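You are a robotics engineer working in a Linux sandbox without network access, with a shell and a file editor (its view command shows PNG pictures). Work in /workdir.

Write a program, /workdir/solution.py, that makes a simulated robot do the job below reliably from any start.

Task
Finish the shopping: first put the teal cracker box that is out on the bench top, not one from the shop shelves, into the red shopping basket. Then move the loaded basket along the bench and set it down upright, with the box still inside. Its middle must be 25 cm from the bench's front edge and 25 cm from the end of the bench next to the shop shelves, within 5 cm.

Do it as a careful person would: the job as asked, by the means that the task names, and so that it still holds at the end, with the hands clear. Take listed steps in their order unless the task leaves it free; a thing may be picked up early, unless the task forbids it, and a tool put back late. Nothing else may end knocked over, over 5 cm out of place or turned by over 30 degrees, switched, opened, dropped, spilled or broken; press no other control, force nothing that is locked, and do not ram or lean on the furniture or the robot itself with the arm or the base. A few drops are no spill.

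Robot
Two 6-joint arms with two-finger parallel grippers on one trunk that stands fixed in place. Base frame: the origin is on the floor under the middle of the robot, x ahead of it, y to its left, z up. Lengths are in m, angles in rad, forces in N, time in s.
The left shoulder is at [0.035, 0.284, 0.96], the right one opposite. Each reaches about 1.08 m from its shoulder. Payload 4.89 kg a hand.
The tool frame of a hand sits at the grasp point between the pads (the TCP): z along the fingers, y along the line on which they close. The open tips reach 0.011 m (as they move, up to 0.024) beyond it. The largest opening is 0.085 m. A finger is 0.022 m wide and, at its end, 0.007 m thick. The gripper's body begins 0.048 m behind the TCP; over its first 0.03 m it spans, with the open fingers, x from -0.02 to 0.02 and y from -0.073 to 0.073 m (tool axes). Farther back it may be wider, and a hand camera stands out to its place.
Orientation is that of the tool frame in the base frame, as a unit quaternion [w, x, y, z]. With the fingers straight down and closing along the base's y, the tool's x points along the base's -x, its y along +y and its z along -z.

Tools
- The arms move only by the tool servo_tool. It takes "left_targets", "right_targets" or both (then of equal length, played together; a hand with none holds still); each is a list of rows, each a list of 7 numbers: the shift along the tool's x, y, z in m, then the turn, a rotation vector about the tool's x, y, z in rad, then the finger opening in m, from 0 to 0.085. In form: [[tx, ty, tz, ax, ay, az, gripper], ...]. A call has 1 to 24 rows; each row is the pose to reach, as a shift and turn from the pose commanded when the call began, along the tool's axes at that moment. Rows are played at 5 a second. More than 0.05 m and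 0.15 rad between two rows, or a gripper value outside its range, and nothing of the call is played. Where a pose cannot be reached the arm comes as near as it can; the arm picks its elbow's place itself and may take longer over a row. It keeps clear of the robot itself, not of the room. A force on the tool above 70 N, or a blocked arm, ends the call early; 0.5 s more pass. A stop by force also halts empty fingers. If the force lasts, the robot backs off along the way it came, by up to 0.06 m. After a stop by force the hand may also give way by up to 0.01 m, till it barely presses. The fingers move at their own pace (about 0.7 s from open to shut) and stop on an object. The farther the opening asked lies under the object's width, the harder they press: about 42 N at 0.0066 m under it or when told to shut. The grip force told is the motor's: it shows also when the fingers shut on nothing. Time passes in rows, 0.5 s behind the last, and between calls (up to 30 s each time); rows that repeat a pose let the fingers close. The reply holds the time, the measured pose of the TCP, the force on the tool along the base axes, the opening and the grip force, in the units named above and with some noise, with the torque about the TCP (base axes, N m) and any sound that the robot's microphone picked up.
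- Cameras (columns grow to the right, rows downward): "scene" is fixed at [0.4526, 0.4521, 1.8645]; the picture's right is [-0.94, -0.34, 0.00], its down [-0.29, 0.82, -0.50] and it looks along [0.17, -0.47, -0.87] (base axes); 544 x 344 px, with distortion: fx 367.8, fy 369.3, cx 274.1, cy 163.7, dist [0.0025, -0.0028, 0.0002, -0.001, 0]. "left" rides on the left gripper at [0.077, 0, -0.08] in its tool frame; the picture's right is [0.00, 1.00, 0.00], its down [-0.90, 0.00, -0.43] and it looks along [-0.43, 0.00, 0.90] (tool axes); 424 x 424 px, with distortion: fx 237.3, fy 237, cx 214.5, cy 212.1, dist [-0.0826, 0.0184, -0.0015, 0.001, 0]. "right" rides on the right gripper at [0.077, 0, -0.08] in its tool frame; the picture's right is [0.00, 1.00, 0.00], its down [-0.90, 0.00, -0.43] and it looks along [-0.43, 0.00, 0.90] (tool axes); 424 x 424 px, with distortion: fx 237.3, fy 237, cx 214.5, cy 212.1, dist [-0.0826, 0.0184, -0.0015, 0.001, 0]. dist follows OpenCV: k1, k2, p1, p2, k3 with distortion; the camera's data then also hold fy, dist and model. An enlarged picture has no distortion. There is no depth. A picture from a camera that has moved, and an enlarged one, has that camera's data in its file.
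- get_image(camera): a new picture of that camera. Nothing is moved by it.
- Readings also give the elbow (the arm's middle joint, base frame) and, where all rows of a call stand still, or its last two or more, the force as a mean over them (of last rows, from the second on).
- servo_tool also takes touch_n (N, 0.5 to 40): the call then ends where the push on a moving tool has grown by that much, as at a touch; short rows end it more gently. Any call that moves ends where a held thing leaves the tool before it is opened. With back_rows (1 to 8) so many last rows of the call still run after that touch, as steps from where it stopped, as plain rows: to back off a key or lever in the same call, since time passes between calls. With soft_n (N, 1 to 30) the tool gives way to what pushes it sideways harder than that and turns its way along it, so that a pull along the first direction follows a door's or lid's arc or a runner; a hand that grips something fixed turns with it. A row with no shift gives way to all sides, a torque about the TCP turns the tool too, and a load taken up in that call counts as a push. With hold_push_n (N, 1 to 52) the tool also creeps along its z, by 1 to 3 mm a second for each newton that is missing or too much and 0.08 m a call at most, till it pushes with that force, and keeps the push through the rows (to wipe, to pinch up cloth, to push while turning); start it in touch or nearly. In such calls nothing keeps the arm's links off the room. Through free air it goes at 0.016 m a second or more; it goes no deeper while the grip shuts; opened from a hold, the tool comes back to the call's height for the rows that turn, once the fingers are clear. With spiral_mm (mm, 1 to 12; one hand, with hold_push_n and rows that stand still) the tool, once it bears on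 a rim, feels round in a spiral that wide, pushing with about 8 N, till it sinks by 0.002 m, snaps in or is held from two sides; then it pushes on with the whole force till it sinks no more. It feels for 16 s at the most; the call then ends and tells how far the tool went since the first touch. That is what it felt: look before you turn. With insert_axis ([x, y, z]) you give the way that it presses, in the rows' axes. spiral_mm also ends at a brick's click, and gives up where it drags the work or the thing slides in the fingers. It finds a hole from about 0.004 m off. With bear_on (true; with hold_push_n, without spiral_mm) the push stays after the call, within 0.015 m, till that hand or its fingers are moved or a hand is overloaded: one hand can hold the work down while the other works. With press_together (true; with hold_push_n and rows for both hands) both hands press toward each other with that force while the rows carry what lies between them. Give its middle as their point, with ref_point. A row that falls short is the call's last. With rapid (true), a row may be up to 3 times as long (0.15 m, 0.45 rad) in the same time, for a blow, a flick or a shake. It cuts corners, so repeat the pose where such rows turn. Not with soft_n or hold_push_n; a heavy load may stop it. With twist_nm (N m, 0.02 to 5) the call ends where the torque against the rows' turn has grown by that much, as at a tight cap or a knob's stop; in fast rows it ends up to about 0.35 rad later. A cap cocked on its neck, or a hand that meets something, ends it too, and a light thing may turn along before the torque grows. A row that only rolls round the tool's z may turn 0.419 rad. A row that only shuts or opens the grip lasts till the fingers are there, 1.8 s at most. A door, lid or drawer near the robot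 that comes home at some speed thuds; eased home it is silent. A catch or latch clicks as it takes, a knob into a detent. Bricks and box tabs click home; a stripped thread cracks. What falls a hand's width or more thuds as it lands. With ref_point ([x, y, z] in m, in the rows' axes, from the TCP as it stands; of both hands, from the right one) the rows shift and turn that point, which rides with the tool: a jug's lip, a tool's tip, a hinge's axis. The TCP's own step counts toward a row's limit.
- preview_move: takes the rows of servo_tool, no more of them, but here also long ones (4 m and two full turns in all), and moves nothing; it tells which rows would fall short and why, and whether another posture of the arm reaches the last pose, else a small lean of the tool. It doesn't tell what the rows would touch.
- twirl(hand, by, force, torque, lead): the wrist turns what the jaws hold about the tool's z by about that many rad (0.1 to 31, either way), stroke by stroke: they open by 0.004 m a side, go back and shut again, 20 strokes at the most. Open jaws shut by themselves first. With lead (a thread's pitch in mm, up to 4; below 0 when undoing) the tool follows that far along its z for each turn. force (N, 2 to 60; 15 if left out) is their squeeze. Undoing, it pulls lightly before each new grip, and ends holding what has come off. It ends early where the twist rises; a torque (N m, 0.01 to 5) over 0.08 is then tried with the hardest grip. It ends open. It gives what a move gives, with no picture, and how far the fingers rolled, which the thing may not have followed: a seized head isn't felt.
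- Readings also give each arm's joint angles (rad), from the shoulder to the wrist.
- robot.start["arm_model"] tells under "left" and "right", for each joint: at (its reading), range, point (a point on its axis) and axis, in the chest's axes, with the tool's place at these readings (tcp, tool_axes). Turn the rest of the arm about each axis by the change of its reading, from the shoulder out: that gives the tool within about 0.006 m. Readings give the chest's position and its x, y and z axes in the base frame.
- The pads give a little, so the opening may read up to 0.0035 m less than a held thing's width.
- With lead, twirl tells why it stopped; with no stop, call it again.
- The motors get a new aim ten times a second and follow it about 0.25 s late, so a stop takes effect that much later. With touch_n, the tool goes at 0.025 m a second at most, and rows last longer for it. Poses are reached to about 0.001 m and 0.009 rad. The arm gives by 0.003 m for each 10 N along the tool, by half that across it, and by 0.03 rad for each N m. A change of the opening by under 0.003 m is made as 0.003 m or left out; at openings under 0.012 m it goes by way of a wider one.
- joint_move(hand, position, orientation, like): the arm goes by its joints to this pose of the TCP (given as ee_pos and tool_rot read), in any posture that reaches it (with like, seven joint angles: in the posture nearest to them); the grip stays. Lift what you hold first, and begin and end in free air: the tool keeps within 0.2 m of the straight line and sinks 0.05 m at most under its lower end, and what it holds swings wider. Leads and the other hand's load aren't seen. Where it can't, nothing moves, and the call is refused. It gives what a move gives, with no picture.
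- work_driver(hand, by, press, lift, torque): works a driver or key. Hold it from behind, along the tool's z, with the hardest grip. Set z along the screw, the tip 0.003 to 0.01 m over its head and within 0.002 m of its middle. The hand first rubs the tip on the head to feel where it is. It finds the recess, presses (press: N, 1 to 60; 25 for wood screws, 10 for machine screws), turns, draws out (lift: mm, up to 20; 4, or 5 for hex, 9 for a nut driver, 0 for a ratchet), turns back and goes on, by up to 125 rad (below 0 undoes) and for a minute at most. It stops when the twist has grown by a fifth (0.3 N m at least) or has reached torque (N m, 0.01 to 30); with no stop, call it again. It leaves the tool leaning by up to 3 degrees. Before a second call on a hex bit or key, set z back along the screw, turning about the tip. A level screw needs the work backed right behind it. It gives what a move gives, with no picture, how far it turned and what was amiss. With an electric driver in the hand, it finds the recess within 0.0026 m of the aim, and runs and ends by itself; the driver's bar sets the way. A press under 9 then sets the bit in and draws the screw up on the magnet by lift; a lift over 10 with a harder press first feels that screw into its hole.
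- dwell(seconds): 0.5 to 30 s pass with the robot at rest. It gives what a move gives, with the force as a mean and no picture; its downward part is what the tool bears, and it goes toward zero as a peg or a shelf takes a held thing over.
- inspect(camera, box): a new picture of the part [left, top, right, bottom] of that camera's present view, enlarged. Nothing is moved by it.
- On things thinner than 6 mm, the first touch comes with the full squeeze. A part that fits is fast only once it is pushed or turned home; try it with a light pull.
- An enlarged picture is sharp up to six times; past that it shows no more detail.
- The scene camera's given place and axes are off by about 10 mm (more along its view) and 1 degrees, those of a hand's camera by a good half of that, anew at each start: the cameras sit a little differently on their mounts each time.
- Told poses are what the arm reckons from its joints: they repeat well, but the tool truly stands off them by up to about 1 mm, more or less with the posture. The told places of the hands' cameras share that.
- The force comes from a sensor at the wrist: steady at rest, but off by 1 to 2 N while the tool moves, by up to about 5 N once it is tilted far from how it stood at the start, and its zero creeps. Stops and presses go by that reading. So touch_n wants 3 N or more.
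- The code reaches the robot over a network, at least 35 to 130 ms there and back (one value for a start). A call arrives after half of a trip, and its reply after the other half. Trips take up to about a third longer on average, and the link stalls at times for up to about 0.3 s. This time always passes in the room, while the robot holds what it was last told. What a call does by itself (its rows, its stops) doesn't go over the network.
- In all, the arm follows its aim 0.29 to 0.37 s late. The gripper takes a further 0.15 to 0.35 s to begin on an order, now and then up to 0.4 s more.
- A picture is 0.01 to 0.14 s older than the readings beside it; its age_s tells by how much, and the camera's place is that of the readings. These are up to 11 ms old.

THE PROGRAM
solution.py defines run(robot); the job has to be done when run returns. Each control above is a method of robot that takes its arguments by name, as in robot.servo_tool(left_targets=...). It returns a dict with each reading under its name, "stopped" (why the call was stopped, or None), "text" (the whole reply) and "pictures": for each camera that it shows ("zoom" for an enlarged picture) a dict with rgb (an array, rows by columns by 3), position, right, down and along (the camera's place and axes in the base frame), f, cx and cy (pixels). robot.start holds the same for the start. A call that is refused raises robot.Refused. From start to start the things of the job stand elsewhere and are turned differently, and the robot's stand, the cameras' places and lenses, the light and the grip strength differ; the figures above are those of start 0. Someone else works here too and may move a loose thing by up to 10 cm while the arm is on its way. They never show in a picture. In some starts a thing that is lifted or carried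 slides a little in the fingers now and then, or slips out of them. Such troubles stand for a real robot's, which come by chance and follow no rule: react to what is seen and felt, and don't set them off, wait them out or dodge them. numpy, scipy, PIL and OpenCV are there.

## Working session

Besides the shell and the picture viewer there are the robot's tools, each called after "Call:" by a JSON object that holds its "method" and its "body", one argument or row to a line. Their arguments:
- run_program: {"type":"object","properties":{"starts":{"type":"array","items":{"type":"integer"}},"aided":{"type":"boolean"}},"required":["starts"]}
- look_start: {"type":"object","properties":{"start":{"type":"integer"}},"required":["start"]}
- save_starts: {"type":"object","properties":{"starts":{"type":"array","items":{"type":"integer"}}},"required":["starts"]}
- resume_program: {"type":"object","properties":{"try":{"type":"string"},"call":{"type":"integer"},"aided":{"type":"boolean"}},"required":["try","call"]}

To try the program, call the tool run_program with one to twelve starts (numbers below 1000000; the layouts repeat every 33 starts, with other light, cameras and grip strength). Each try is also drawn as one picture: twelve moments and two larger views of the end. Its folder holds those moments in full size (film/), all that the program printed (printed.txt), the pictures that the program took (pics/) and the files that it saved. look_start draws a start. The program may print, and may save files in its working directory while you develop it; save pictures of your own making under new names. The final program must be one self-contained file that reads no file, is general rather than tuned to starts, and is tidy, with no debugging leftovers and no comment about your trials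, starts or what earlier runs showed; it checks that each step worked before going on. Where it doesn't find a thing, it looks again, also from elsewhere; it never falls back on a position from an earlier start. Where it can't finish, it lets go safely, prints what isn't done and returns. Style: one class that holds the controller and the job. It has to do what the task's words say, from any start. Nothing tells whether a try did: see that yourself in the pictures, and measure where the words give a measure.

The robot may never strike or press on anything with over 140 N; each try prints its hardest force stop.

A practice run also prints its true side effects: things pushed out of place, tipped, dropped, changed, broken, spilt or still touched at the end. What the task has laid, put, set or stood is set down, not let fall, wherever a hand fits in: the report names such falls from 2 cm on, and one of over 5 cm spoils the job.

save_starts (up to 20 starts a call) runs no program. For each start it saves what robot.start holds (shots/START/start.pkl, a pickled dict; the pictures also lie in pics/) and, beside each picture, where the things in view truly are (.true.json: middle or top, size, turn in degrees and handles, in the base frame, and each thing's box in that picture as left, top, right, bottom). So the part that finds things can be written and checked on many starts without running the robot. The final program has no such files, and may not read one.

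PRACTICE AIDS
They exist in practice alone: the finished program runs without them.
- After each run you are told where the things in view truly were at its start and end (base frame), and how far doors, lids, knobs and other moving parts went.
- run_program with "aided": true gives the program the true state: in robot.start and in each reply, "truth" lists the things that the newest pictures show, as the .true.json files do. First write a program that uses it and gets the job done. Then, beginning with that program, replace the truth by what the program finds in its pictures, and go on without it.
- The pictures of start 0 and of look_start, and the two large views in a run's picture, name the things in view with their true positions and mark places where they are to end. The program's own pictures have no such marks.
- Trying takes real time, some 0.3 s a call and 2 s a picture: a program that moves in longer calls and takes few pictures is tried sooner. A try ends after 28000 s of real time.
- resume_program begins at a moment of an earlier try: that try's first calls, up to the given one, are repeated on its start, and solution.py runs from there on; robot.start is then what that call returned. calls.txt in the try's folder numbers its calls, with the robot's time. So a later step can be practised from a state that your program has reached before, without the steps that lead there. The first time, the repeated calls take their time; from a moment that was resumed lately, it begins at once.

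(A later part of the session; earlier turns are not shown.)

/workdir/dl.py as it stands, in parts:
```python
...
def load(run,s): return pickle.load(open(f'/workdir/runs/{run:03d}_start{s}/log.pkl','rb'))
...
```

```bash
cd /workdir; cat dev/p3_job.py; cat dev/devtail.py
```

```text
    # ------------------------------------------------------------ looking

    def look(self, hand):
        """A view from the hand's camera, without what the fingers, the other arm and a held box hide."""
        blockers = [placed(self.aim[hand], part) for part in finger_parts(self.reading[hand + "_gripper_width"])]
        blockers += [middle + 1.7 * radius * CUBE for middle, radius in zip(*self.balls(OTHER[hand], self.aim[OTHER[hand]]))]
        if self.grip is not None:
            blockers.append(placed(self.aim["right"] @ np.linalg.inv(self.grip), 1.15 * CUBE * self.box_shape.size))
        return view_from(self.robot.get_image(camera=hand)["pictures"][hand], self.mount[hand], blockers)

    def survey(self):
        """Learn how the cameras sit, roughly where the basket and the box are, and where the bench's corner is."""
        self.travel({"left": downward(0.53, 0.33), "right": downward(0.53, -0.33)})
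        for hand in HANDS:
            pictures = [reply["pictures"][hand] for reply in (self.robot.start, self.robot.get_image(camera=hand))]
            self.mount[hand] = camera_mount(pictures, self.reading[hand + "_gripper_width"])
        views = [self.look(hand) for hand in HANDS]
        basket, box = sight(views, [BASKET]), sight(views[1:], BOXES)
        self.basket = basket.pose if certain(basket, 0.1) else None
        self.box = box.pose if box else None
        beyond = 0.15 + (0 if self.basket is None else self.basket[1, 3])
        corners = [bench_corner(views[0], beyond)]
        for x, y in ((0.56, 0.5), (0.46, 0.42), (0.6, 0.4), (0.46, 0.62), (0.42, 0.25)):
            self.travel({"left": downward(x, y)})
            corners.append(bench_corner(self.look("left"), beyond))
            for (first, first_clarity), (second, second_clarity) in combinations(corners, 2):
                if np.linalg.norm(first - second) < 0.025 and min(first_clarity, second_clarity) > 1.5:
                    self.corner = np.append((first + second) / 2, BENCH_Z)
                    return
        raise Trouble("the bench's corner was not found")

    def search(self, hand, shapes, last, places, distance):
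        """Look down on the last known place and then on the others, until two views from apart agree on the thing."""
        for place in ([] if last is None else [last[:3, 3]]) + [self.corner + [x, y, 0] for x, y in places]:
            views = []
            for _ in range(4):
                target = np.append(place[:2], BENCH_Z + 0.15)
                pose = self.view_pose(hand, target, distance, self.aim[OTHER[hand]], elsewhere=bool(views))
                if pose is None:
                    break
                self.travel({hand: pose})
                views = views[-1:] + [self.look(hand)]
                sighting = sight(views, shapes, last, self.corner[1])
                if len(views) == 2 and certain(sighting, 0.85):
                    return sighting, views
                if sighting is None:
                    break
                place = sighting.pose[:3, 3]
        return None, None

    def find_things(self):
        """Find the basket and the box anew."""
        self.travel({"right": PARKED["right"]})
        basket, views = self.search("left", [BASKET], self.basket, product((0.25, 0.4), (-0.6, -0.3, -0.9)), 0.5)
        if basket is None:
            raise Trouble("the basket was not found")
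        self.basket = basket.pose
        box = sight(views, BOXES, None, self.corner[1])
        if box is None or box.match < 0.3 or not self.in_basket(box.pose):
            last = box.pose if certain(box, 0.7) else self.box
            self.travel({"left": PARKED["left"]})
            box = self.search("right", BOXES, last, product((0.15, 0.35), (-1, -0.75, -1.25, -0.5)), 0.36)[0]
        if box is None:
            raise Trouble("the box was not found")
        self.box, self.box_shape = box.pose, box.shape

    def from_rim(self, box):
        return rim_distance((np.linalg.inv(self.basket) @ box)[:3, 3])

    def in_basket(self, box):
        return self.from_rim(box) < -0.02

    def look_again(self, hand, shape, pose, seen):
        """The pose of a thing as the hand's camera shows it now, and how far that is from where it was."""
        sighting = sight([self.look(hand)], [shape], pose, self.corner[1])
        if not certain(sighting, seen):
            raise Trouble("a thing is no longer where it was")
        shift, turn = apart(pose, sighting.pose)
        return sighting.pose, max(shift, turn * shape.size[0] / 2)

    def confirm(self, hands, shape, pose, slack):
        if not in_place([self.look(hand) for hand in hands], shape, pose, slack):
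            raise Trouble("a thing was moved while the hands came near")

    def watch_pose(self, way):
        """A pose for the left hand's camera on the basket, clear of the right hand's way."""
        pose = self.view_pose("left", self.basket[:3, 3] + 0.15 * UP, 0.5, way)
        if pose is None:
            raise Trouble("the left hand has no room to watch the basket")
        return pose

    # ------------------------------------------------------------ the job

    def grip_box(self, plan):
        """Take the box by its top, no harder than needed, while the left hand watches the basket."""
        grip, way = plan.grip, np.array([*plan.approach[::3], *plan.crossing, plan.down]) @ plan.grip
        self.travel({"left": self.watch_pose(way), "right": standoff(self.box @ grip)})
        self.box, moved = self.look_again("right", self.box_shape, self.box, 0.5)
        if moved > 0.015:
            raise Trouble("the box has been moved")
        self.line({"right": standoff(self.box @ grip)})
        self.reach_for({"right": self.box @ grip})
        self.confirm(["right"], self.box_shape, self.box, 0.008)
        for opening in (0.049, 0.046, 0.043, 0.040, 0.037):
            self.set_fingers(["right"], opening)
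            if self.reading["right_grasp_force"] > BOX_GRIP:
                break
        if not self.holds("right") or not 0.044 < self.reading["right_gripper_width"] < 0.062:
            raise Trouble("the fingers did not close on the box")
        self.grip = grip
        if self.basket_moved():
            raise Trouble("the basket has been moved")

    def basket_moved(self):
        self.basket, moved = self.look_again("left", BASKET, self.basket, 0.3)
        return moved > 0.02

    def lower_box(self, down):
        """Lower the held box from above the basket to its floor, following the basket if that has been moved."""
        for _ in range(3):
            if not self.basket_moved():
                self.bring({"right": [raised(down, 0.06) @ self.grip]}, 0.04)
                self.box = down
                return
            (over,), (down,), (cost,) = self.plan_drops(self.grip, yaw_of(down[None]))
            if not np.isfinite(cost):
                break
            self.travel({"left": self.watch_pose(np.array([over, down]) @ self.grip)})
            self.bring({"right": [over @ self.grip]}, 0.03)
        raise Trouble("the basket does not stay within reach")

    def stand_box_in_basket(self, plan):
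        """Carry the held box to the basket, lift it over the rim and stand it inside, or else back on the bench."""
        try:
            self.bring({"right": plan.approach @ self.grip}, 0.03)
            if self.basket_moved():
                raise Trouble("the basket has been moved")
            self.bring({"right": plan.crossing @ self.grip}, 0.047)
            self.lower_box(plan.down)
        except Trouble:
            self.box = self.aim["right"] @ np.linalg.inv(self.grip)
            if self.holds("right") and self.box[2, 3] > plan.approach[-1, 2, 3] + 0.02:
                above = raised(self.box, plan.crossing[-1, 2, 3] - self.box[2, 3])
                back = self.beside_basket(np.array([plan.crossing[0], plan.approach[-1]]), RIM_GAP)
                self.sweep({"right": np.array([above, *back]) @ self.grip}, 0.03)
                self.box = back[-1]
            raise
        self.let_go()

    def load_box(self):
        """Put the box into the basket; where the basket stands in the hand's way, it is set aside a little first."""
        if self.box_shape.size == FLAT:
            raise Trouble("the box lies flat and is too wide for the fingers")
        plan = self.plan_loading()
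        if plan is not None:
            self.grip_box(plan)
            self.stand_box_in_basket(plan)
        elif self.from_rim(self.box) < 0.12:
            self.carry_basket(self.basket[:3, 3] + 0.06 * LEFT)
        else:
            raise Trouble("the hand cannot get at the box")

    def carry_basket(self, goal):
        """Take the basket by two sides of its rim, so that it stays level, and carry it to the goal."""
        grips, turn = self.plan_carry(goal)
        self.opening = dict.fromkeys(HANDS, RIM_OPEN)
        self.travel({hand: standoff(self.basket @ grips[hand]) for hand in HANDS})
        self.confirm(HANDS, BASKET, self.basket, 0.012)
        self.reach_for({hand: self.basket @ grips[hand] for hand in HANDS})
        self.confirm(HANDS, BASKET, self.basket, 0.012)
        self.set_fingers(HANDS, 0.0)
        if not all(self.holds(hand) and self.reading[hand + "_gripper_width"] < 0.03 for hand in HANDS):
            raise Trouble("the fingers did not close on the rim")
        path = raised(self.carry_path(goal, turn, np.linspace(0, 1, 31)), BASKET_LIFT)
        try:
            self.bring({hand: path[:1] @ grips[hand] for hand in HANDS}, 0.008)
            self.bring({hand: path @ grips[hand] for hand in HANDS}, 0.025)
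        finally:
            now = self.aim["left"] @ np.linalg.inv(grips["left"])
            self.basket = level(*now[:2, 3], BENCH_Z, yaw_of(now))
        self.let_go()

    def run(self):
        """Look, do the next step that is open, and look again, until all is done."""
        missing = "the box is not in the basket, and the basket is not at its place"
        setbacks = Counter()
        for _ in range(ROUNDS):
            try:
                if self.corner is None:
                    self.survey()
                self.find_things()
                off_goal = np.linalg.norm(self.basket[:3, 3] - self.corner - GOAL)
                if not self.in_basket(self.box):
                    self.load_box()
                    continue
                missing = "the loaded basket is not known to stand at its place"
                if off_goal > GOAL_TOLERANCE:
                    self.carry_basket(self.corner + GOAL)
                else:
                    self.park()
                    print(f"Done: the box is in the basket, which stands {100 * off_goal:.1f} cm from its mark.")
                    return
            except (Trouble, self.robot.Refused) as trouble:
                print(f"Setback: {trouble}.")
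                self.let_go()
                self.variety = min(self.variety + 0.1, 0.4)
                setbacks[str(trouble)] += 1
                if setbacks[str(trouble)] == PATIENCE:
                    break
        self.park()
        print(f"Not done: {missing}.")


def run(robot):
    Shopper(robot).run()


# ---- development only: records what the program saw and did
def run(robot):
    import pickle, functools, time
    out = open('say.txt', 'w'); T = {}; log = []; calls = []; last = {}
    class Proxy:
        start = robot.start; Refused = robot.Refused
        def __getattr__(self, name):
            def call(**k):
                r = getattr(robot, name)(**k)
                for t in r.get('truth', []): T[t['name']] = t
                last['t'] = r.get('time', last.get('t'))
                calls.append(dict(name=name, args=k, aim=dict(S.aim), truth=dict(T), by=[f.name for f in __import__('traceback').extract_stack()[-6:-1]], reading={k: v for k, v in r.items() if k not in ('pictures', 'truth', 'arm_model')}))
                if name == 'get_image': last['pic'] = r['pictures'][k['camera']]
                elif r.get('stopped') or r.get('heard'): print('   stop', (r['stopped'] or '')[:90], r.get('heard'), file=out)
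                return r
            return call
    S = Shopper(Proxy())
    def tr(n):
        t = T.get(n); return None if t is None else (t['centre'], t['yaw'], t.get('tilt'))
    def fmt(p): return None if p is None else (p[:3, 3].round(3).tolist(), round(float(np.degrees(yaw_of(p)))))
    def wrap(name):
        f = getattr(S, name)
        def g(*a, **k):
            try: return f(*a, **k)
            finally:
                r = S.reading
                if name == 'look':
                    log.append(dict(hand=a[0], pic=last['pic'], truth=dict(T), aim=dict(S.aim), grip=S.grip, box=S.box, basket=S.basket, size=S.box_shape.size, mount=S.mount[a[0]], tag=__import__('sys')._getframe(1).f_code.co_name, reading={k: v for k, v in r.items() if k not in ('pictures', 'truth', 'arm_model')}))
                else:
                    print(f"{last.get('t', 0):6.1f} {name:13s}", *[f"{h[0]}:Fz{r[h+'_force'][2]} w{r[h+'_gripper_width']} g{r[h+'_grasp_force']}" for h in S.unloaded], 'box', fmt(S.box), S.box_shape.size[2], tr('butter cracker box') or '', 'bas', fmt(S.basket), tr('shopping basket') or '', file=out, flush=True)
        setattr(S, name, g)
    for name in 'look survey find_things grip_box bring set_down let_go look_again confirm reach_for park'.split(): wrap(name)
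    global sight
    plain = sight
    def sight(*a, **k):
        s = plain(*a, **k)
        print('   sight', len(log) - 1, None if s is None else (s.shape.size[2], fmt(s.pose), round(float(s.seen), 2), round(float(s.match), 2), round(float(s.spill), 2)), file=out); return s
    if 'HOOK' in globals(): HOOK(S, T)
    try: S.run()
    finally:
        print('corner', S.corner, file=out); out.close()
        pickle.dump(dict(log=log, calls=calls, start=dict(robot.start), corner=S.corner), open('log.pkl', 'wb'))
```

```bash
cd /workdir; ls old/v1 runs | tail -60; grep -n -i -B3 -A25 "retake" old/v1/p3_job.py | sed -n 1,140p
```

```text
012_start26
012_start27
012_start28
012_start29
012_start30
012_start31
012_start32
012_start33
012_start34
012_start35
012_start9
013_start29
013_start31
013_start36
013_start37
013_start38
013_start40
013_start41
013_start46
013_start49
013_start52
013_start55
013_start56
014_start46
015_start55
016_start55
017_start0
017_start1
017_start11
017_start12
017_start2
017_start3
017_start4
017_start7
018_start1
018_start2
018_start7
019_start1039
019_start1042
019_start1043
019_start1044
019_start1045
019_start1047
019_start1048
019_start1050
019_start1051
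019_start1053
019_start1054
019_start1057
020_start1051
021_start1051
022_start1051
023_start1039
023_start1042
023_start1043
023_start1044
023_start1048
023_start1051
023_start1056
023_start37
154-        if plan is not None:
155-            self.grip_box(*plan)
156-            self.stand_box_in_basket()
157:            self.retakes = 0
158-        elif 0 < self.from_rim(self.box) < 0.12:
159-            self.carry_basket(self.basket[:3, 3] + 0.06 * LEFT)
160-        else:
161-            raise Trouble("the hand cannot get at the box")
162-
163-    def carry_basket(self, goal):
164-        """Take the basket by two sides of its rim, so that it stays level, and carry it to the goal."""
165-        grips, turn = self.plan_carry(goal)
166-        self.opening = dict.fromkeys(HANDS, RIM_OPEN)
167-        self.travel({hand: standoff(self.basket @ grips[hand]) for hand in HANDS})
168-        self.confirm(HANDS, BASKET, self.basket, 0.012)
169-        self.reach_for({hand: self.basket @ grips[hand] for hand in HANDS})
170-        self.confirm(HANDS, BASKET, self.basket, 0.012)
171-        self.set_fingers(HANDS, 0.0)
172-        if not all(self.holds(hand) and self.reading[hand + "_gripper_width"] < 0.03 for hand in HANDS):
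173-            raise Trouble("the fingers did not close on the rim")
174-        path = raised(self.carry_path(goal, turn, np.linspace(0, 1, 31)), CARRY_HEIGHT)
175-        try:
176-            self.bring({hand: path[:1] @ grips[hand] for hand in HANDS}, 0.008)
177-            self.bring({hand: path @ grips[hand] for hand in HANDS}, 0.025)
178-        finally:
179-            now = self.aim["left"] @ np.linalg.inv(grips["left"])
180-            self.basket = level(*now[:2, 3], BENCH_Z, yaw_of(now))
181-        self.let_go()
182-
--
194-                    self.load_box()
195-                    continue
196-                missing = "the loaded basket is not known to stand at its place"
197:                if self.retakes:
198:                    self.retakes -= 1
199-                    self.load_box()
200-                elif off_goal > GOAL_TOLERANCE:
201-                    self.carry_basket(self.corner + GOAL)
202-                else:
203-                    self.park()
204-                    print(f"Done: the box is in the basket, which stands {100 * off_goal:.1f} cm from its mark.")
205-                    return
206-            except (Trouble, self.robot.Refused) as trouble:
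207-                print(f"Setback: {trouble}.")
208-                self.let_go()
209-                self.variety = min(self.variety + 0.1, 0.4)
210-                setbacks[str(trouble)] += 1
211-                if setbacks[str(trouble)] == PATIENCE:
212-                    break
213-        self.park()
214-        print(f"Not done: {missing}.")
215-
216-
217-def run(robot):
218-    Shopper(robot).run()
```

```bash
cd /workdir; cat slips.py calls.py dl.py showsay.sh; cat exp/head.py; cat hooks/drop.py; ls runs/023_start1043 runs/023_start1043/*; cat runs/023_start1043/printed.txt; cat runs/023_start1043/say.txt | cut -c1-220
```

```text
from dl import *
for r,s in runs(*map(int,sys.argv[1:])):
    L=load(r,s)
    if 'calls' not in L: continue
    C=L['calls']
    for i,c in enumerate(C):
        rd=c['reading']
        if rd.get('stopped') and 'left the tool' in rd['stopped']:
            M=lambda rd:frame(rd['right_ee_pos'],Rotation.from_quat(np.roll(rd['right_tool_rot'],-1)).as_rotvec())
            j=max(k for k in range(i) if 'set_fingers' in C[k]['by'])
            g=M(C[j]['reading']); m=M(rd); T0=C[j]['truth'].get(BX); T1=C[min(i+4,len(C)-1)]['truth'].get(BX)
            if not T0: print(r,s,'slip'); continue
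            z=m[:3,2]
            b=tpose(T0); rel=(np.linalg.inv(b)@g)[:3,3]*1e3
            print(r,s,f"call {i+1} lean {np.degrees(np.arccos(-z[2])):.0f} toward {np.degrees(np.arctan2(z[1],z[0])):.0f} tcp in box {rel.round(0)} t {rd['time']-C[j]['reading']['time']:.1f} moved {(m-g)[:3,3].round(2)} end-hand {(np.array(T1['centre'])-m[:3,3])[:2].round(2)} z {T1['centre'][2]} tilt {T1.get('tilt')} g {C[j]['reading']['right_grasp_force']}")
from dl import *
L=load(int(sys.argv[1]),int(sys.argv[2])); a,b=int(sys.argv[3]),int(sys.argv[4]); C=L['calls']
for i in range(a,min(b,len(C))):
    c=C[i]; r=c['reading']
    if c['name']=='get_image': continue
    aim=C[i+1]['aim'] if i+1<len(C) else c['aim']
    o=f"{i+1:3d} {r['time']:6.1f} {[n for n in c['by'] if n not in ('g','play','sweep','line','call')][-1][:9]:9s}"
    for h in HANDS:
        w,x,y,z=r[h+'_tool_rot']; M=frame(r[h+'_ee_pos'],Rotation.from_quat([x,y,z,w]).as_rotvec()); d=apart(M,aim[h])
        F=r.get(h+'_mean force',r[h+'_force'])
        o+=f" {h[0]}{'*' if h+'_targets' in c['args'] else ' '}z{M[2,3]:.4f} e{d[0]*1e3:4.1f} {d[1]:.3f} F{F[0]:5.1f}{F[1]:5.1f}{F[2]:5.1f} w{r[h+'_gripper_width']*1e3:4.1f}"
    T=c['truth']
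    print(o,'bx',T[BX]['centre'][2],T[BX].get('tilt'),'bs',T[BS]['centre'][2],T[BS].get('tilt'),(r.get('stopped') or '')[8:30]) if BX in T else print(o,(r.get('stopped') or '')[8:60])
import pickle,glob,os,sys,time
exec(open('/workdir/clean.py').read())
from mont import mont
from tab import truth as shot_truth
BX,BS='butter cracker box','shopping basket'
def load(run,s): return pickle.load(open(f'/workdir/runs/{run:03d}_start{s}/log.pkl','rb'))
def runs(*rs):
    for r in rs:
        for d in sorted(glob.glob(f'/workdir/runs/{r:03d}_start*'),key=lambda d:int(d.split('start')[1])):
            if os.path.exists(d+'/log.pkl'): yield r,int(d.split('start')[1])
def tpose(t):
    return level(t['centre'][0], t['centre'][1], t['centre'][2] if 'box' in t['name'] else BENCH_Z, np.radians(t['yaw']))
class Rb:
    def get_image(self,camera): return {'pictures':{camera:self.pic}}
def shopper(L,e):
    r=Rb(); r.start=L['start']; r.pic=e['pic']; S=Shopper(r)
    S.aim=dict(e['aim']); S.grip=e['grip']; S.box=e['box']; S.basket=e['basket']; S.mount[e['hand']]=e['mount']; S.reading=e['reading']; S.corner=L['corner']
    S.box_shape=[b for b in BOXES if b.size==e['size']][0]
    return S
def getview(L,i):
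    e=L['log'][i]; return shopper(L,e).look(e['hand'])
def err(p,t):
    d=(p[:2,3]-t[:2,3])*1e3; a=(np.degrees(yaw_of(p)-yaw_of(t))+90)%180-90
    return np.array([*d,a])
def draw(v,items=()):
    im=np.clip(v.rgb,0,255).astype(np.uint8).copy(); im[~v.free]//=2
    for thing,pose,col in items:
        for w,pts in thing.parts:
            cv2.polylines(im,[cv2.convexHull(np.int32(np.clip(pixels(v.eye,v.matrix,placed(pose,pts)),-8000,8000)*16))],True,col,1,cv2.LINE_AA,4)
    return im
def cmask(v,c): return np.uint8(255*np.dstack([coloured(v,c)]*3))
def save(ims,cols,name='view/m.png'):
    h,w=ims[0].shape[:2]; rows=-(-len(ims)//cols); out=np.zeros((rows*h,cols*w,3),np.uint8)
    for k,im in enumerate(ims): out[k//cols*h:k//cols*h+h,k%cols*w:k%cols*w+w]=im
    cv2.imwrite('/workdir/'+name,out[...,::-1])
#!/bin/bash
# showsay.sh RUN N starts...
r=$1; n=$2; shift; shift
for s in "$@"; do echo "== $s"; head -$n runs/${r}_start$s/say.txt | sed -e 's/[][(),]//g' | cut -c1-200; done

def run(robot):
    import pickle
    L = pickle.load(open('/workdir/runs/019_start1051/log.pkl', 'rb'))
    T = {}
    class Proxy:
        start = {**L['start'], **robot.start}; Refused = robot.Refused
        def __getattr__(self, name):
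            def call(**k):
                r = getattr(robot, name)(**k)
                for t in r.get('truth', []): T[t['name']] = t
                if r.get('stopped') or r.get('heard'): print('   stop', (r['stopped'] or '')[:70], r.get('heard'))
                return r
            return call
    S = Shopper(Proxy()); S.corner = L['corner']; S.basket = L['log'][-1]['basket']
    for e in L['log']: S.mount[e['hand']] = e['mount']
    def say(tag):
        t = T['butter cracker box']; r = S.reading
        print(tag, r['time'], r['right_ee_pos'], r.get('right_mean force', r['right_force']), r['right_gripper_width'], r['right_grasp_force'], r['right_moment'], t['centre'], t['yaw'], t.get('tilt'))
    EXP(S, T, say)


def HOOK(S, T):
    # practice test of the recovery: let the box go once, at a place that depends on the layout
    plain = S.bring; state = dict(n=0)
    case = int(round(abs(S.robot.start['left_ee_pos'][0] + S.robot.start['right_ee_pos'][1]) * 1e4)) % 6
    def bring(paths, step, **o):
        state['n'] += 1
        if state['n'] == 2:
            path = np.array(paths['right']); boxes = path @ np.linalg.inv(S.grip)
            d = rim_distance(placed(np.linalg.inv(S.basket), boxes[:, :3, 3]))
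            want = [0.06, 0.04, 0.025, 0.012, -0.01, -0.04][case]
            t = np.linspace(0, len(d) - 1, 200); k = t[np.argmin(np.abs(np.interp(t, np.arange(len(d)), d) - want))]
            i = min(int(k), len(d) - 2); sh, tu = offset_to(path[i], path[i + 1])
            print('test drop at', want)
            S.sweep({'right': np.array([*path[:i + 1], path[i] @ frame(sh * (k - i), tu * (k - i))])}, step)
            S.set_fingers(['right'], 0.07)
            raise Trouble('test drop')
        return plain(paths, step, **o)
    S.bring = bring
runs/023_start1043/calls.txt
runs/023_start1043/film.png
runs/023_start1043/log.pkl
runs/023_start1043/printed.txt
runs/023_start1043/say.txt
runs/023_start1043/solution.py

runs/023_start1043:
calls.txt
film
film.png
log.pkl
pics
printed.txt
say.txt
solution.py

runs/023_start1043/film:
00_0s.png
01_12s.png
02_25s.png
03_48s.png
04_63s.png
05_83s.png
06_95s.png
07_106s.png
08_119s.png
09_146s.png
10_170s.png
11_191s.png

runs/023_start1043/pics:
000_left.json
000_left.png
000_right.json
000_right.png
000_scene.json
000_scene.png
002_left.json
002_left.png
003_right.json
003_right.png
004_left.json
004_left.png
005_right.json
005_right.png
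008_left.json
008_left.png
012_left.json
012_left.png
015_left.json
015_left.png
020_right.json
020_right.png
023_right.json
023_right.png
026_right.json
026_right.png
031_right.json
031_right.png
034_left.json
034_left.png
037_left.json
037_left.png
039_left.json
039_left.png
048_left.json
048_left.png
050_left.json
050_left.png
053_left.json
053_left.png
054_right.json
054_right.png
058_left.json
058_left.png
059_right.json
059_right.png
083_left.json
083_left.png
085_left.json
085_left.png
089_left.json
089_left.png
090_right.json
090_right.png
094_left.json
094_left.png
095_right.json
095_right.png
111_left.json
111_left.png
114_left.json
114_left.png
Setback: the load slipped out of the fingers.
Done: the box is in the basket, which stands 0.3 cm from its mark.
   sight 1 (0.23, ([0.698, 0.083, 0.86], 17), 0.39, 0.76, 0.0)
   sight 1 (0.212, ([0.548, -0.457, 0.966], 93), 1.02, 0.62, 0.0)
   6.7 survey        box ([0.548, -0.457, 0.966], 93) 0.212 ([0.547, -0.453, 0.966], -89.0, 0) bas ([0.698, 0.083, 0.86], 17) ([0.701, 0.084, 0.975], -163.0, 0)
   sight 3 (0.23, ([0.7, 0.087, 0.86], 17), 0.99, 0.76, 0.0)
   sight 4 (0.23, ([0.699, 0.084, 0.86], 17), 0.99, 0.75, 0.0)
   sight 4 (0.212, ([0.527, -0.457, 0.966], 76), 0.13, 0.45, 0.0)
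   sight 5 (0.212, ([0.547, -0.456, 0.966], 92), 1.03, 0.8, 0.0)
   sight 6 (0.212, ([0.548, -0.456, 0.966], 91), 1.03, 0.76, 0.0)
  32.2 find_things   box ([0.548, -0.456, 0.966], 91) 0.212 ([0.547, -0.453, 0.966], -89.0, 0) bas ([0.699, 0.084, 0.86], 17) ([0.701, 0.084, 0.975], -163.0, 0)
   sight 7 (0.212, ([0.547, -0.454, 0.966], 92), 1.01, 0.76, 0.0)
  41.0 look_again    box ([0.548, -0.456, 0.966], 91) 0.212 ([0.547, -0.453, 0.966], -89.0, 0) bas ([0.699, 0.084, 0.86], 17) ([0.701, 0.084, 0.975], -163.0, 0)
  47.8 reach_for     r:Fz0.1 w0.0852 g0.0 box ([0.547, -0.454, 0.966], 92) 0.212 ([0.547, -0.453, 0.966], -89.0, 0) bas ([0.699, 0.084, 0.86], 17) ([0.701, 0.084, 0.975], -163.0, 0)
  47.8 confirm       r:Fz0.1 w0.0852 g0.0 box ([0.547, -0.454, 0.966], 92) 0.212 ([0.547, -0.453, 0.966], -89.0, 0) bas ([0.699, 0.084, 0.86], 17) ([0.701, 0.084, 0.975], -163.0, 0)
   sight 9 (0.23, ([0.698, 0.085, 0.86], 17), 1.0, 0.74, 0.0)
  51.6 look_again    r:Fz3.0 w0.0512 g17.0 box ([0.547, -0.454, 0.966], 92) 0.212 ([0.547, -0.453, 0.966], -88.0, 0) bas ([0.699, 0.084, 0.86], 17) ([0.701, 0.084, 0.975], -163.0, 0)
  51.6 grip_box      r:Fz3.0 w0.0512 g17.0 box ([0.547, -0.454, 0.966], 92) 0.212 ([0.547, -0.453, 0.966], -88.0, 0) bas ([0.698, 0.085, 0.86], 17) ([0.701, 0.084, 0.975], -163.0, 0)
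  56.6 bring         r:Fz-4.2 w0.0508 g17.9 box ([0.547, -0.454, 0.966], 92) 0.212 ([0.699, -0.179, 0.99], -118.0, 0) bas ([0.698, 0.085, 0.86], 17) ([0.701, 0.084, 0.975], -163.0, 0)
   sight 10 (0.23, ([0.698, 0.084, 0.86], 17), 0.95, 0.75, 0.0)
  56.6 look_again    r:Fz-4.2 w0.0508 g17.9 box ([0.547, -0.454, 0.966], 92) 0.212 ([0.699, -0.179, 0.99], -118.0, 0) bas ([0.698, 0.085, 0.86], 17) ([0.701, 0.084, 0.975], -163.0, 0)
  60.9 bring         r:Fz-4.4 w0.0508 g18.2 box ([0.547, -0.454, 0.966], 92) 0.212 ([0.617, 0.029, 1.207], -118.0, 1) bas ([0.698, 0.084, 0.86], 17) ([0.701, 0.084, 0.975], -163.0, 0)
   sight 11 (0.23, ([0.698, 0.084, 0.86], 17), 0.81, 0.75, 0.0)
  60.9 look_again    r:Fz-4.4 w0.0508 g18.2 box ([0.547, -0.454, 0.966], 92) 0.212 ([0.617, 0.028, 1.207], -118.0, 1) bas ([0.698, 0.084, 0.86], 17) ([0.701, 0.084, 0.975], -163.0, 0)
   stop stopped in row 6 (right hand): the held thing left the tool; the commanded pose is now the thud
  63.0 bring         r:Fz-0.4 w0.0449 g0.1 box ([0.547, -0.454, 0.966], 92) 0.212 ([0.612, 0.059, 0.973], -117.0, 17) bas ([0.698, 0.084, 0.86], 17) ([0.701, 0.084, 0.975], -163.0, 0)
  64.2 set_down      r:Fz-0.3 w0.0449 g0.0 box ([0.671, 0.065, 1.101], 61) 0.212 ([0.6, 0.066, 0.972], -117.0, 25) bas ([0.698, 0.084, 0.86], 17) ([0.701, 0.084, 0.975], -163.0, 0)
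  67.8 let_go        box ([0.671, 0.065, 1.101], 61) 0.212 ([0.6, 0.066, 0.972], -117.0, 25) bas ([0.698, 0.084, 0.86], 17) ([0.701, 0.084, 0.975], -163.0, 0)
   sight 12 (0.23, ([0.698, 0.084, 0.86], 17), 1.0, 0.65, 0.0)
   sight 13 (0.23, ([0.699, 0.085, 0.86], 17), 1.01, 0.65, 0.0)
   sight 13 (0.212, ([0.561, 0.087, 0.966], 63), 1.03, 0.67, 0.0)
  76.5 find_things   box ([0.561, 0.087, 0.966], 63) 0.212 ([0.6, 0.066, 0.972], -117.0, 25) bas ([0.699, 0.085, 0.86], 17) ([0.701, 0.084, 0.975], -163.0, 0)
  83.3 confirm       box ([0.561, 0.087, 0.966], 63) 0.212 ([0.6, 0.066, 0.972], -117.0, 25) bas ([0.699, 0.085, 0.86], 17) ([0.701, 0.084, 0.975], -163.0, 0)
  89.2 reach_for     l:Fz0.3 w0.0583 g0.1 r:Fz0.5 w0.0576 g0.1 box ([0.561, 0.087, 0.966], 63) 0.212 ([0.6, 0.066, 0.972], -117.0, 25) bas ([0.699, 0.085, 0.86], 17) ([0.701, 0.084, 0.975], -163.0, 0)
  89.2 confirm       l:Fz0.3 w0.0583 g0.1 r:Fz0.5 w0.0576 g0.1 box ([0.561, 0.087, 0.966], 63) 0.212 ([0.6, 0.066, 0.972], -117.0, 25) bas ([0.699, 0.085, 0.86], 17) ([0.701, 0.084, 0.975], -163.0, 0)
  94.6 bring         l:Fz-7.9 w0.0163 g26.1 r:Fz-3.5 w0.0163 g32.1 box ([0.561, 0.087, 0.966], 63) 0.212 ([0.6, 0.071, 1.004], -117.0, 24) bas ([0.699, 0.085, 0.86], 17) ([0.701, 0.088, 1.007], -163.0, 1)
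  99.1 bring         l:Fz-7.5 w0.0173 g26.9 r:Fz0.0 w0.0163 g31.9 box ([0.561, 0.087, 0.966], 63) 0.212 ([0.607, 0.4, 0.987], -118.0, 20) bas ([0.699, 0.085, 0.86], 17) ([0.708, 0.416, 0.989], -164.0, 8)
   stop stopped in row 3 (left hand): the force on the tool changed by as much as was asked; the c None
 107.2 set_down      l:Fz0.0 w0.0173 g26.2 r:Fz1.4 w0.0163 g31.6 box ([0.561, 0.087, 0.966], 63) 0.212 ([0.607, 0.399, 0.986], -118.0, 20) bas ([0.712, 0.4, 0.86], 17) ([0.708, 0.415, 0.987], -164.0, 7)
 112.2 let_go        box ([0.561, 0.087, 0.966], 63) 0.212 ([0.621, 0.429, 0.97], -123.0, 29) bas ([0.712, 0.4, 0.86], 17) ([0.714, 0.455, 0.975], -164.0, 0)
   sight 18 (0.23, ([0.711, 0.453, 0.86], 15), 1.01, 0.65, 0.0)
   sight 19 (0.23, ([0.713, 0.453, 0.86], 15), 1.01, 0.65, 0.0)
   sight 19 (0.212, ([0.583, 0.45, 0.966], 57), 1.04, 0.7, 0.01)
 129.2 find_things   box ([0.583, 0.45, 0.966], 57) 0.212 ([0.621, 0.429, 0.97], -123.0, 29) bas ([0.713, 0.453, 0.86], 15) ([0.714, 0.455, 0.975], -164.0, 0)
 140.5 confirm       box ([0.583, 0.45, 0.966], 57) 0.212 ([0.621, 0.429, 0.97], -123.0, 29) bas ([0.713, 0.453, 0.86], 15) ([0.714, 0.455, 0.975], -164.0, 0)
 146.4 reach_for     l:Fz-0.3 w0.0583 g0.0 r:Fz0.4 w0.0583 g0.0 box ([0.583, 0.45, 0.966], 57) 0.212 ([0.621, 0.429, 0.97], -123.0, 29) bas ([0.713, 0.453, 0.86], 15) ([0.714, 0.455, 0.975], -164.0, 0)
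 146.4 confirm       l:Fz-0.3 w0.0583 g0.0 r:Fz0.4 w0.0583 g0.0 box ([0.583, 0.45, 0.966], 57) 0.212 ([0.621, 0.429, 0.97], -123.0, 29) bas ([0.713, 0.453, 0.86], 15) ([0.714, 0.455, 0.975], -164.0, 0)
 151.1 bring         l:Fz-5.9 w0.0161 g26.4 r:Fz-6.1 w0.0184 g30.6 box ([0.583, 0.45, 0.966], 57) 0.212 ([0.621, 0.43, 1.0], -123.0, 29) bas ([0.713, 0.453, 0.86], 15) ([0.715, 0.456, 1.004], -164.0, 0)
 152.6 bring         l:Fz-5.4 w0.0161 g26.7 r:Fz-6.0 w0.0184 g30.6 box ([0.583, 0.45, 0.966], 57) 0.212 ([0.62, 0.376, 1.001], -123.0, 29) bas ([0.713, 0.453, 0.86], 15) ([0.713, 0.402, 1.006], -165.0, 0)
   stop stopped in row 10 (left hand): the force on the tool changed by as much as was asked; the  None
 159.9 set_down      l:Fz0.7 w0.0161 g27.3 r:Fz3.3 w0.0184 g30.9 box ([0.583, 0.45, 0.966], 57) 0.212 ([0.62, 0.376, 0.97], -123.0, 29) bas ([0.712, 0.4, 0.86], 15) ([0.713, 0.402, 0.975], -164.0, 0)
 164.3 let_go        box ([0.583, 0.45, 0.966], 57) 0.212 ([0.62, 0.377, 0.97], -123.0, 29) bas ([0.712, 0.4, 0.86], 15) ([0.714, 0.403, 0.975], -164.0, 0)
   sight 24 (0.23, ([0.712, 0.405, 0.86], 15), 0.98, 0.62, 0.0)
   sight 25 (0.23, ([0.711, 0.403, 0.86], 15), 0.99, 0.63, 0.0)
   sight 25 (0.212, ([0.578, 0.404, 0.966], 57), 1.03, 0.7, 0.01)
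 181.3 find_things   box ([0.578, 0.404, 0.966], 57) 0.212 ([0.62, 0.377, 0.97], -123.0, 29) bas ([0.711, 0.403, 0.86], 15) ([0.714, 0.403, 0.975], -164.0, 0)
 190.6 park          box ([0.578, 0.404, 0.966], 57) 0.212 ([0.62, 0.377, 0.97], -123.0, 29) bas ([0.711, 0.403, 0.86], 15) ([0.714, 0.403, 0.975], -164.0, 0)
corner [0.462 0.65  0.86 ]
```

```bash
cd /workdir; python3 slips.py 12 13 17 18 19 23 2>&1 | cut -c1-220; sed -n 120,160p old/v1/p3_job.py; cat runs/023_start1043/calls.txt | sed -n 28,45p | cut -c1-160
```

```text
18 2 call 55 lean 15 toward 82 tcp in box [-0. -2. 40.] t 13.2 moved [-0.    0.03  0.13] end-hand [-0.   -0.01] z 0.927 tilt 90 g 19.4
19 1039 call 30 lean 15 toward -16 tcp in box [-3.  0. 85.] t 2.9 moved [0.   0.   0.17] end-hand [-0.01  0.  ] z 0.966 tilt 0 g 16.4
19 1039 call 57 lean 15 toward -9 tcp in box [-2.  1. 85.] t 7.6 moved [0.   0.2  0.27] end-hand [ 0.13 -0.16] z 0.901 tilt 90 g 17.7
19 1042 call 31 lean 25 toward 13 tcp in box [ 2. -0. 90.] t 3.8 moved [0.   0.   0.27] end-hand [-0.86 -0.09] z 0.063 tilt 90 g 18.5
19 1043 call 31 lean 25 toward 85 tcp in box [ 1.  0. 90.] t 6.8 moved [0.02 0.12 0.27] end-hand [-0.01  0.14] z 0.923 tilt 90 g 18.0
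19 1048 call 30 lean 35 toward -56 tcp in box [ 1.  1. 96.] t 7.6 moved [0.07 0.21 0.27] end-hand [-0.02 -0.05] z 0.966 tilt 0 g 23.6
19 1051 call 29 lean 35 toward 79 tcp in box [ 2. -0. 96.] t 3.4 moved [0.   0.   0.25] end-hand [ 0.14 -0.03] z 0.888 tilt 90 g 19.1
23 37 call 64 lean 35 toward 50 tcp in box [ 0.  0. 96.] t 5.2 moved [0.   0.   0.26] end-hand [ 0.11 -0.08] z 0.898 tilt 86 g 21.7
23 1039 call 32 lean 15 toward 13 tcp in box [-2.  0. 84.] t 6.2 moved [0.03 0.22 0.19] end-hand [-0.01 -0.  ] z 0.966 tilt 0 g 16.1
23 1043 call 32 lean 25 toward 61 tcp in box [ 1.  0. 90.] t 11.4 moved [0.12 0.52 0.13] end-hand [-0.07  0.  ] z 0.972 tilt 25 g 17.0
23 1044 call 28 lean 15 toward 51 tcp in box [-0. -0. 85.] t 5.2 moved [0.2  0.24 0.05] end-hand [0.01 0.02] z 0.966 tilt 0 g 21.9
            for _ in range(4):
                across, down, cost = self.plan_drop(way[-1], self.grip)
                if not np.isfinite(cost):
                    raise Trouble("the basket is out of the box's reach")
                poses = np.array([*across[::4], down]) @ self.grip
                if gap_between(self.balls("left", self.aim["left"]), self.balls("right", poses)) < 0.035:
                    self.travel({"left": self.watch_pose(poses)})
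                way = np.concatenate([way, across])
                self.bring({"right": across @ self.grip}, 0.03)
                self.basket, moved = self.look_again("left", BASKET, self.basket, 0.3)
                if moved < 0.015:
                    break
            else:
                raise Trouble("the basket does not stay in its place")
            way = np.concatenate([way, np.linspace(way[-1], down, 5)[1:]])
            self.line({"right": raised(down, 0.015) @ self.grip}, touch_n=7)
            if not self.holds("right") or apart(self.aim["right"], down @ self.grip)[0] > 0.045:
                raise Trouble("the box did not get down to the basket's floor in the fingers")
            self.box = down
        except Trouble:
            self.box = self.aim["right"] @ np.linalg.inv(self.grip)
            if self.holds("right"):
                here = np.argmin(np.linalg.norm(way[:, :3, 3] - self.box[:3, 3], axis=-1))
                if here > 1:
                    self.sweep({"right": way[here - 1:0:-1] @ self.grip}, 0.03)
                self.box = way[0]
            raise
        self.let_go()

    def load_box(self):
        """Put the box into the basket; where the basket stands in the hand's way, it is set aside a little first."""
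        if self.box_shape.size == FLAT:
            raise Trouble("the box lies flat and is too wide for the fingers")
        plan = self.plan_box_grip()
        if plan is not None:
            self.grip_box(*plan)
            self.stand_box_in_basket()
            self.retakes = 0
        elif 0 < self.from_rim(self.box) < 0.12:
            self.carry_basket(self.basket[:3, 3] + 0.06 * LEFT)
        else:
28 56.6 s servo_tool
29 56.7 s get_image
30 60.9 s servo_tool
31 61.0 s get_image
32 63.0 s servo_tool
33 64.2 s dwell
34 66.1 s servo_tool
35 67.8 s servo_tool
36 73.3 s servo_tool
37 74.3 s servo_tool
38 74.4 s get_image
39 76.5 s servo_tool
40 76.6 s get_image
41 83.3 s servo_tool
42 83.4 s get_image
43 83.6 s get_image
44 84.9 s dwell
45 89.2 s servo_tool
```

View /workdir/runs/023_start1043/pics/050_left.png

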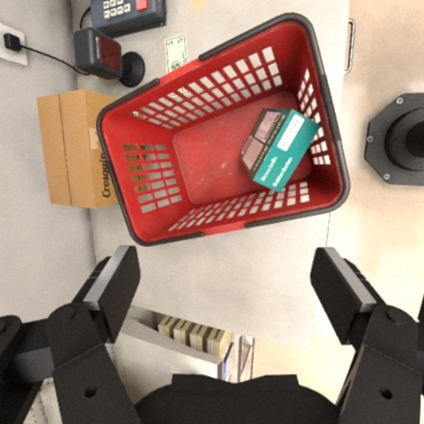

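```bash
cd /workdir; mkdir -p old/v2; cp dev/p*.py old/v2/; for s in 1039 1042 1043 1044 1048 1051 1056 37; do echo == $s; grep -E "bring|grip_box" runs/023_start$s/say.txt | grep -v " l:" | sed -e 's/[][(),]//g' | awk '{print $1,$2,$3,$4,$5,"truth",$12,$13,$14,$15,$16}'; done; python3 - <<'E'
import pickle,numpy as np
L=pickle.load(open('/workdir/runs/023_start37/log.pkl','rb'))
m=L['start']['arm_model']['right']; print(np.round(m['range'],2))
print([ (k,v) for k,v in L['calls'][40]['truth'].items()])
E
```

```text
== 1039
61.4 grip_box r:Fz0.9 w0.0511 g16.1 truth 0.656 -0.529 0.966 163.0 0
65.4 bring r:Fz-5.3 w0.0511 g15.9 truth 0.681 -0.315 1.015 -167.0 0
67.6 bring r:Fz-1.4 w0.0451 g0.0 truth 0.675 -0.317 0.966 -167.0 0
116.0 grip_box r:Fz1.4 w0.0511 g16.5 truth 0.674 -0.317 0.966 -166.0 0
117.8 bring r:Fz-5.5 w0.0511 g15.8 truth 0.683 -0.314 1.015 -166.0 0
121.9 bring r:Fz-5.9 w0.0511 g15.6 truth 0.655 -0.116 1.24 -166.0 0
124.9 bring r:Fz-4.7 w0.0511 g15.9 truth 0.746 -0.082 1.029 -166.0 0
== 1042
61.6 grip_box r:Fz2.6 w0.0509 g18.4 truth 0.663 -0.405 0.966 -167.0 0
65.1 bring r:Fz-4.9 w0.0509 g18.3 truth 0.705 -0.377 1.016 -136.0 0
69.4 bring r:Fz-4.5 w0.0509 g17.9 truth 0.691 -0.13 1.241 -136.0 0
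72.3 bring r:Fz-4.4 w0.0509 g17.7 truth 0.778 -0.107 1.029 -136.0 0
== 1043
51.6 grip_box r:Fz3.0 w0.0512 g17.0 truth 0.547 -0.453 0.966 -88.0 0
56.6 bring r:Fz-4.2 w0.0508 g17.9 truth 0.699 -0.179 0.99 -118.0 0
60.9 bring r:Fz-4.4 w0.0508 g18.2 truth 0.617 0.029 1.207 -118.0 1
63.0 bring r:Fz-0.4 w0.0449 g0.1 truth 0.612 0.059 0.973 -117.0 17
== 1044
48.0 grip_box r:Fz3.3 w0.0508 g21.9 truth 0.467 -0.576 0.966 97.0 0
53.2 bring r:Fz-0.4 w0.0412 g0.0 truth 0.679 -0.315 0.966 52.0 0
111.1 grip_box r:Fz2.7 w0.0504 g22.6 truth 0.679 -0.315 0.966 52.0 0
113.8 bring r:Fz-4.7 w0.0504 g22.1 truth 0.583 -0.338 1.012 66.0 1
118.5 bring r:Fz-4.7 w0.0504 g21.9 truth 0.563 -0.016 1.237 66.0 1
121.1 bring r:Fz-4.1 w0.0504 g21.7 truth 0.583 -0.015 1.026 66.0 1
== 1048
46.0 grip_box r:Fz3.3 w0.0503 g22.2 truth 0.498 -0.592 0.966 -82.0 0
51.9 bring r:Fz-4.8 w0.0503 g21.5 truth 0.67 -0.23 1.015 -127.0 0
56.1 bring r:Fz-5.2 w0.0503 g20.9 truth 0.705 0.003 1.231 -126.0 1
58.9 bring r:Fz-4.3 w0.0503 g21.2 truth 0.755 0.084 1.015 -126.0 2
== 1051
61.7 grip_box r:Fz2.8 w0.0509 g19.9 truth 0.664 -0.289 0.966 80.0 0
65.4 bring r:Fz-4.4 w0.0509 g18.2 truth 0.709 -0.244 1.002 51.0 5
69.6 bring r:Fz-4.5 w0.0509 g17.8 truth 0.731 -0.011 1.221 51.0 5
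72.7 bring r:Fz-4.4 w0.0509 g17.9 truth 0.792 0.068 1.01 51.0 5
== 1056
64.0 grip_box r:Fz1.1 w0.0503 g21.1 truth 0.654 -0.327 0.966 35.0 0
67.6 bring r:Fz-6.1 w0.0503 g20.8 truth 0.661 -0.218 1.016 64.0 0
72.3 bring r:Fz-6.1 w0.0503 g20.3 truth 0.709 0.06 1.24 64.0 0
75.2 bring r:Fz-6.3 w0.0503 g20.9 truth 0.749 0.107 1.029 64.0 0
== 37
61.5 grip_box r:Fz3.6 w0.0503 g22.0 truth 0.633 -0.274 0.966 50.0 0
63.9 bring r:Fz-4.0 w0.0533 g2.9 truth 0.656 -0.262 1.007 65.0 4
124.7 grip_box r:Fz4.3 w0.0503 g21.7 truth 0.66 -0.256 0.966 65.0 0
127.1 bring r:Fz-4.4 w0.0503 g21.8 truth 0.662 -0.257 1.016 50.0 0
129.9 bring r:Fz-0.3 w0.0433 g0.1 truth 0.772 -0.336 0.898 45.0 86
[[-2.97  2.97]
 [-1.66  1.95]
 [ 0.    0.  ]
 [ 0.03  2.86]
 [-1.15  4.76]
 [-2.97  2.97]
 [-3.05  3.05]]
[('butter cracker box', {'name': 'butter cracker box', 'centre': [0.66, -0.256, 0.966], 'size': [0.127, 0.056, 0.212], 'yaw': 65.0, 'tilt': 0, 'foot_top_z': [0.86, 1.072]}), ('shopping basket', {'name': 'shopping basket', 'centre': [0.746, 0.061, 0.975], 'size': [0.43, 0.3, 0.23], 'yaw': -87.0, 'tilt': 0, 'foot_top_z': [0.86, 1.09]}), ('bench top', {'name': 'bench top', 'top': [0.861, -0.275, 0.86], 'size': [1.91, 0.762], 'yaw': -90.0}), ('shopping basket left handle', {'name': 'shopping basket left handle', 'centre': [0.739, 0.222, 1.095], 'handles': [[0.735, 0.27, 1.095]], 'moves': 'turns', 'axis': [-1.0, -0.05, 0.0], 'pivot': [0.744, 0.101, 1.095], 'now': 90.0, 'shut_open': [90.0, -12.0]}), ('flap', {'name': 'flap', 'centre': [0.591, -0.555, 1.04], 'handles': [[0.57, -0.555, 1.04]], 'moves': 'turns', 'axis': [0.0, 1.0, 0.0], 'pivot': [0.616, -0.555, 1.04], 'now': -0.0, 'shut_open': [0.0, 170.0]}), ('shopping basket right handle', {'name': 'shopping basket right handle', 'centre': [0.755, -0.101, 1.095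], 'handles': [[0.756, -0.148, 1.095]], 'moves': 'turns', 'axis': [1.0, 0.05, 0.0], 'pivot': [0.748, 0.021, 1.095], 'now': 90.0, 'shut_open': [90.0, -12.0]}), ('cocoa cookie box', {'name': 'cocoa cookie box', 'centre': [0.591, -0.555, 0.95], 'size': [0.105, 0.05, 0.18], 'yaw': -90.0, 'tilt': 0, 'foot_top_z': [0.86, 1.04]}), ('coin', {'name': 'coin', 'centre': [0.84, -0.36, 0.861], 'size': [0.024, 0.024, 0.002], 'yaw': 160.0, 'tilt': 0, 'foot_top_z': [0.86, 0.862]}), ('void key', {'name': 'void key', 'centre': [0.945, -0.244, 0.915], 'moves': 'slides', 'axis': [0.0, 0.0, -1.0], 'now': -0.0, 'shut_open': [0.0, 0.003]}), ('ink pad lid', {'name': 'ink pad lid', 'centre': [0.783, -0.475, 0.876], 'handles': [[0.744, -0.475, 0.877]], 'moves': 'turns', 'axis': [0.0, 1.0, 0.0], 'pivot': [0.82, -0.475, 0.869], 'now': -0.0, 'shut_open': [0.0, 180.0]}), ('clear key', {'name': 'clear key', 'centre': [0.945, -0.282, 0.915], 'moves': 'slides', 'axis': [0.0, 0.0, -1.0], 'now': -0.0, 'shut_open': [0.0, 0.003]}), ('five dollar bill', {'name': 'five dollar bill', 'centre': [0.875, -0.1, 0.86], 'corners': [[0.913, -0.176, 0.86], [0.903, -0.02, 0.861], [0.837, -0.025, 0.86], [0.848, -0.18, 0.86]], 'top_z': 0.861, 'own_corners': [[0.837, -0.025, 0.86], [0.848, -0.18, 0.86], [0.913, -0.176, 0.86], [0.903, -0.02, 0.861]], 'lies_open': 1.0}), ('ink pad', {'name': 'ink pad', 'centre': [0.784, -0.475, 0.865], 'size': [0.11, 0.072, 0.011], 'yaw': -90.0, 'tilt': 0, 'foot_top_z': [0.86, 0.871]}), ('no sale key', {'name': 'no sale key', 'centre': [0.945, -0.32, 0.915], 'moves': 'slides', 'axis': [0.0, 0.0, -1.0], 'now': -0.0, 'shut_open': [0.0, 0.003]}), ('total key', {'name': 'total key', 'centre': [0.945, -0.358, 0.915], 'moves': 'slides', 'axis': [0.0, 0.0, -1.0], 'now': -0.0, 'shut_open': [0.0, 0.003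]}), ('cash key', {'name': 'cash key', 'centre': [0.945, -0.396, 0.915], 'moves': 'slides', 'axis': [0.0, 0.0, -1.0], 'now': -0.0, 'shut_open': [0.0, 0.003]}), ('cash drawer', {'name': 'cash drawer', 'centre': [0.617, -0.13, 0.749], 'handles': [[0.438, -0.13, 0.77]], 'moves': 'slides', 'axis': [-1.0, 0.0, 0.0], 'now': 0.0, 'shut_open': [0.0, 0.27]})]
```

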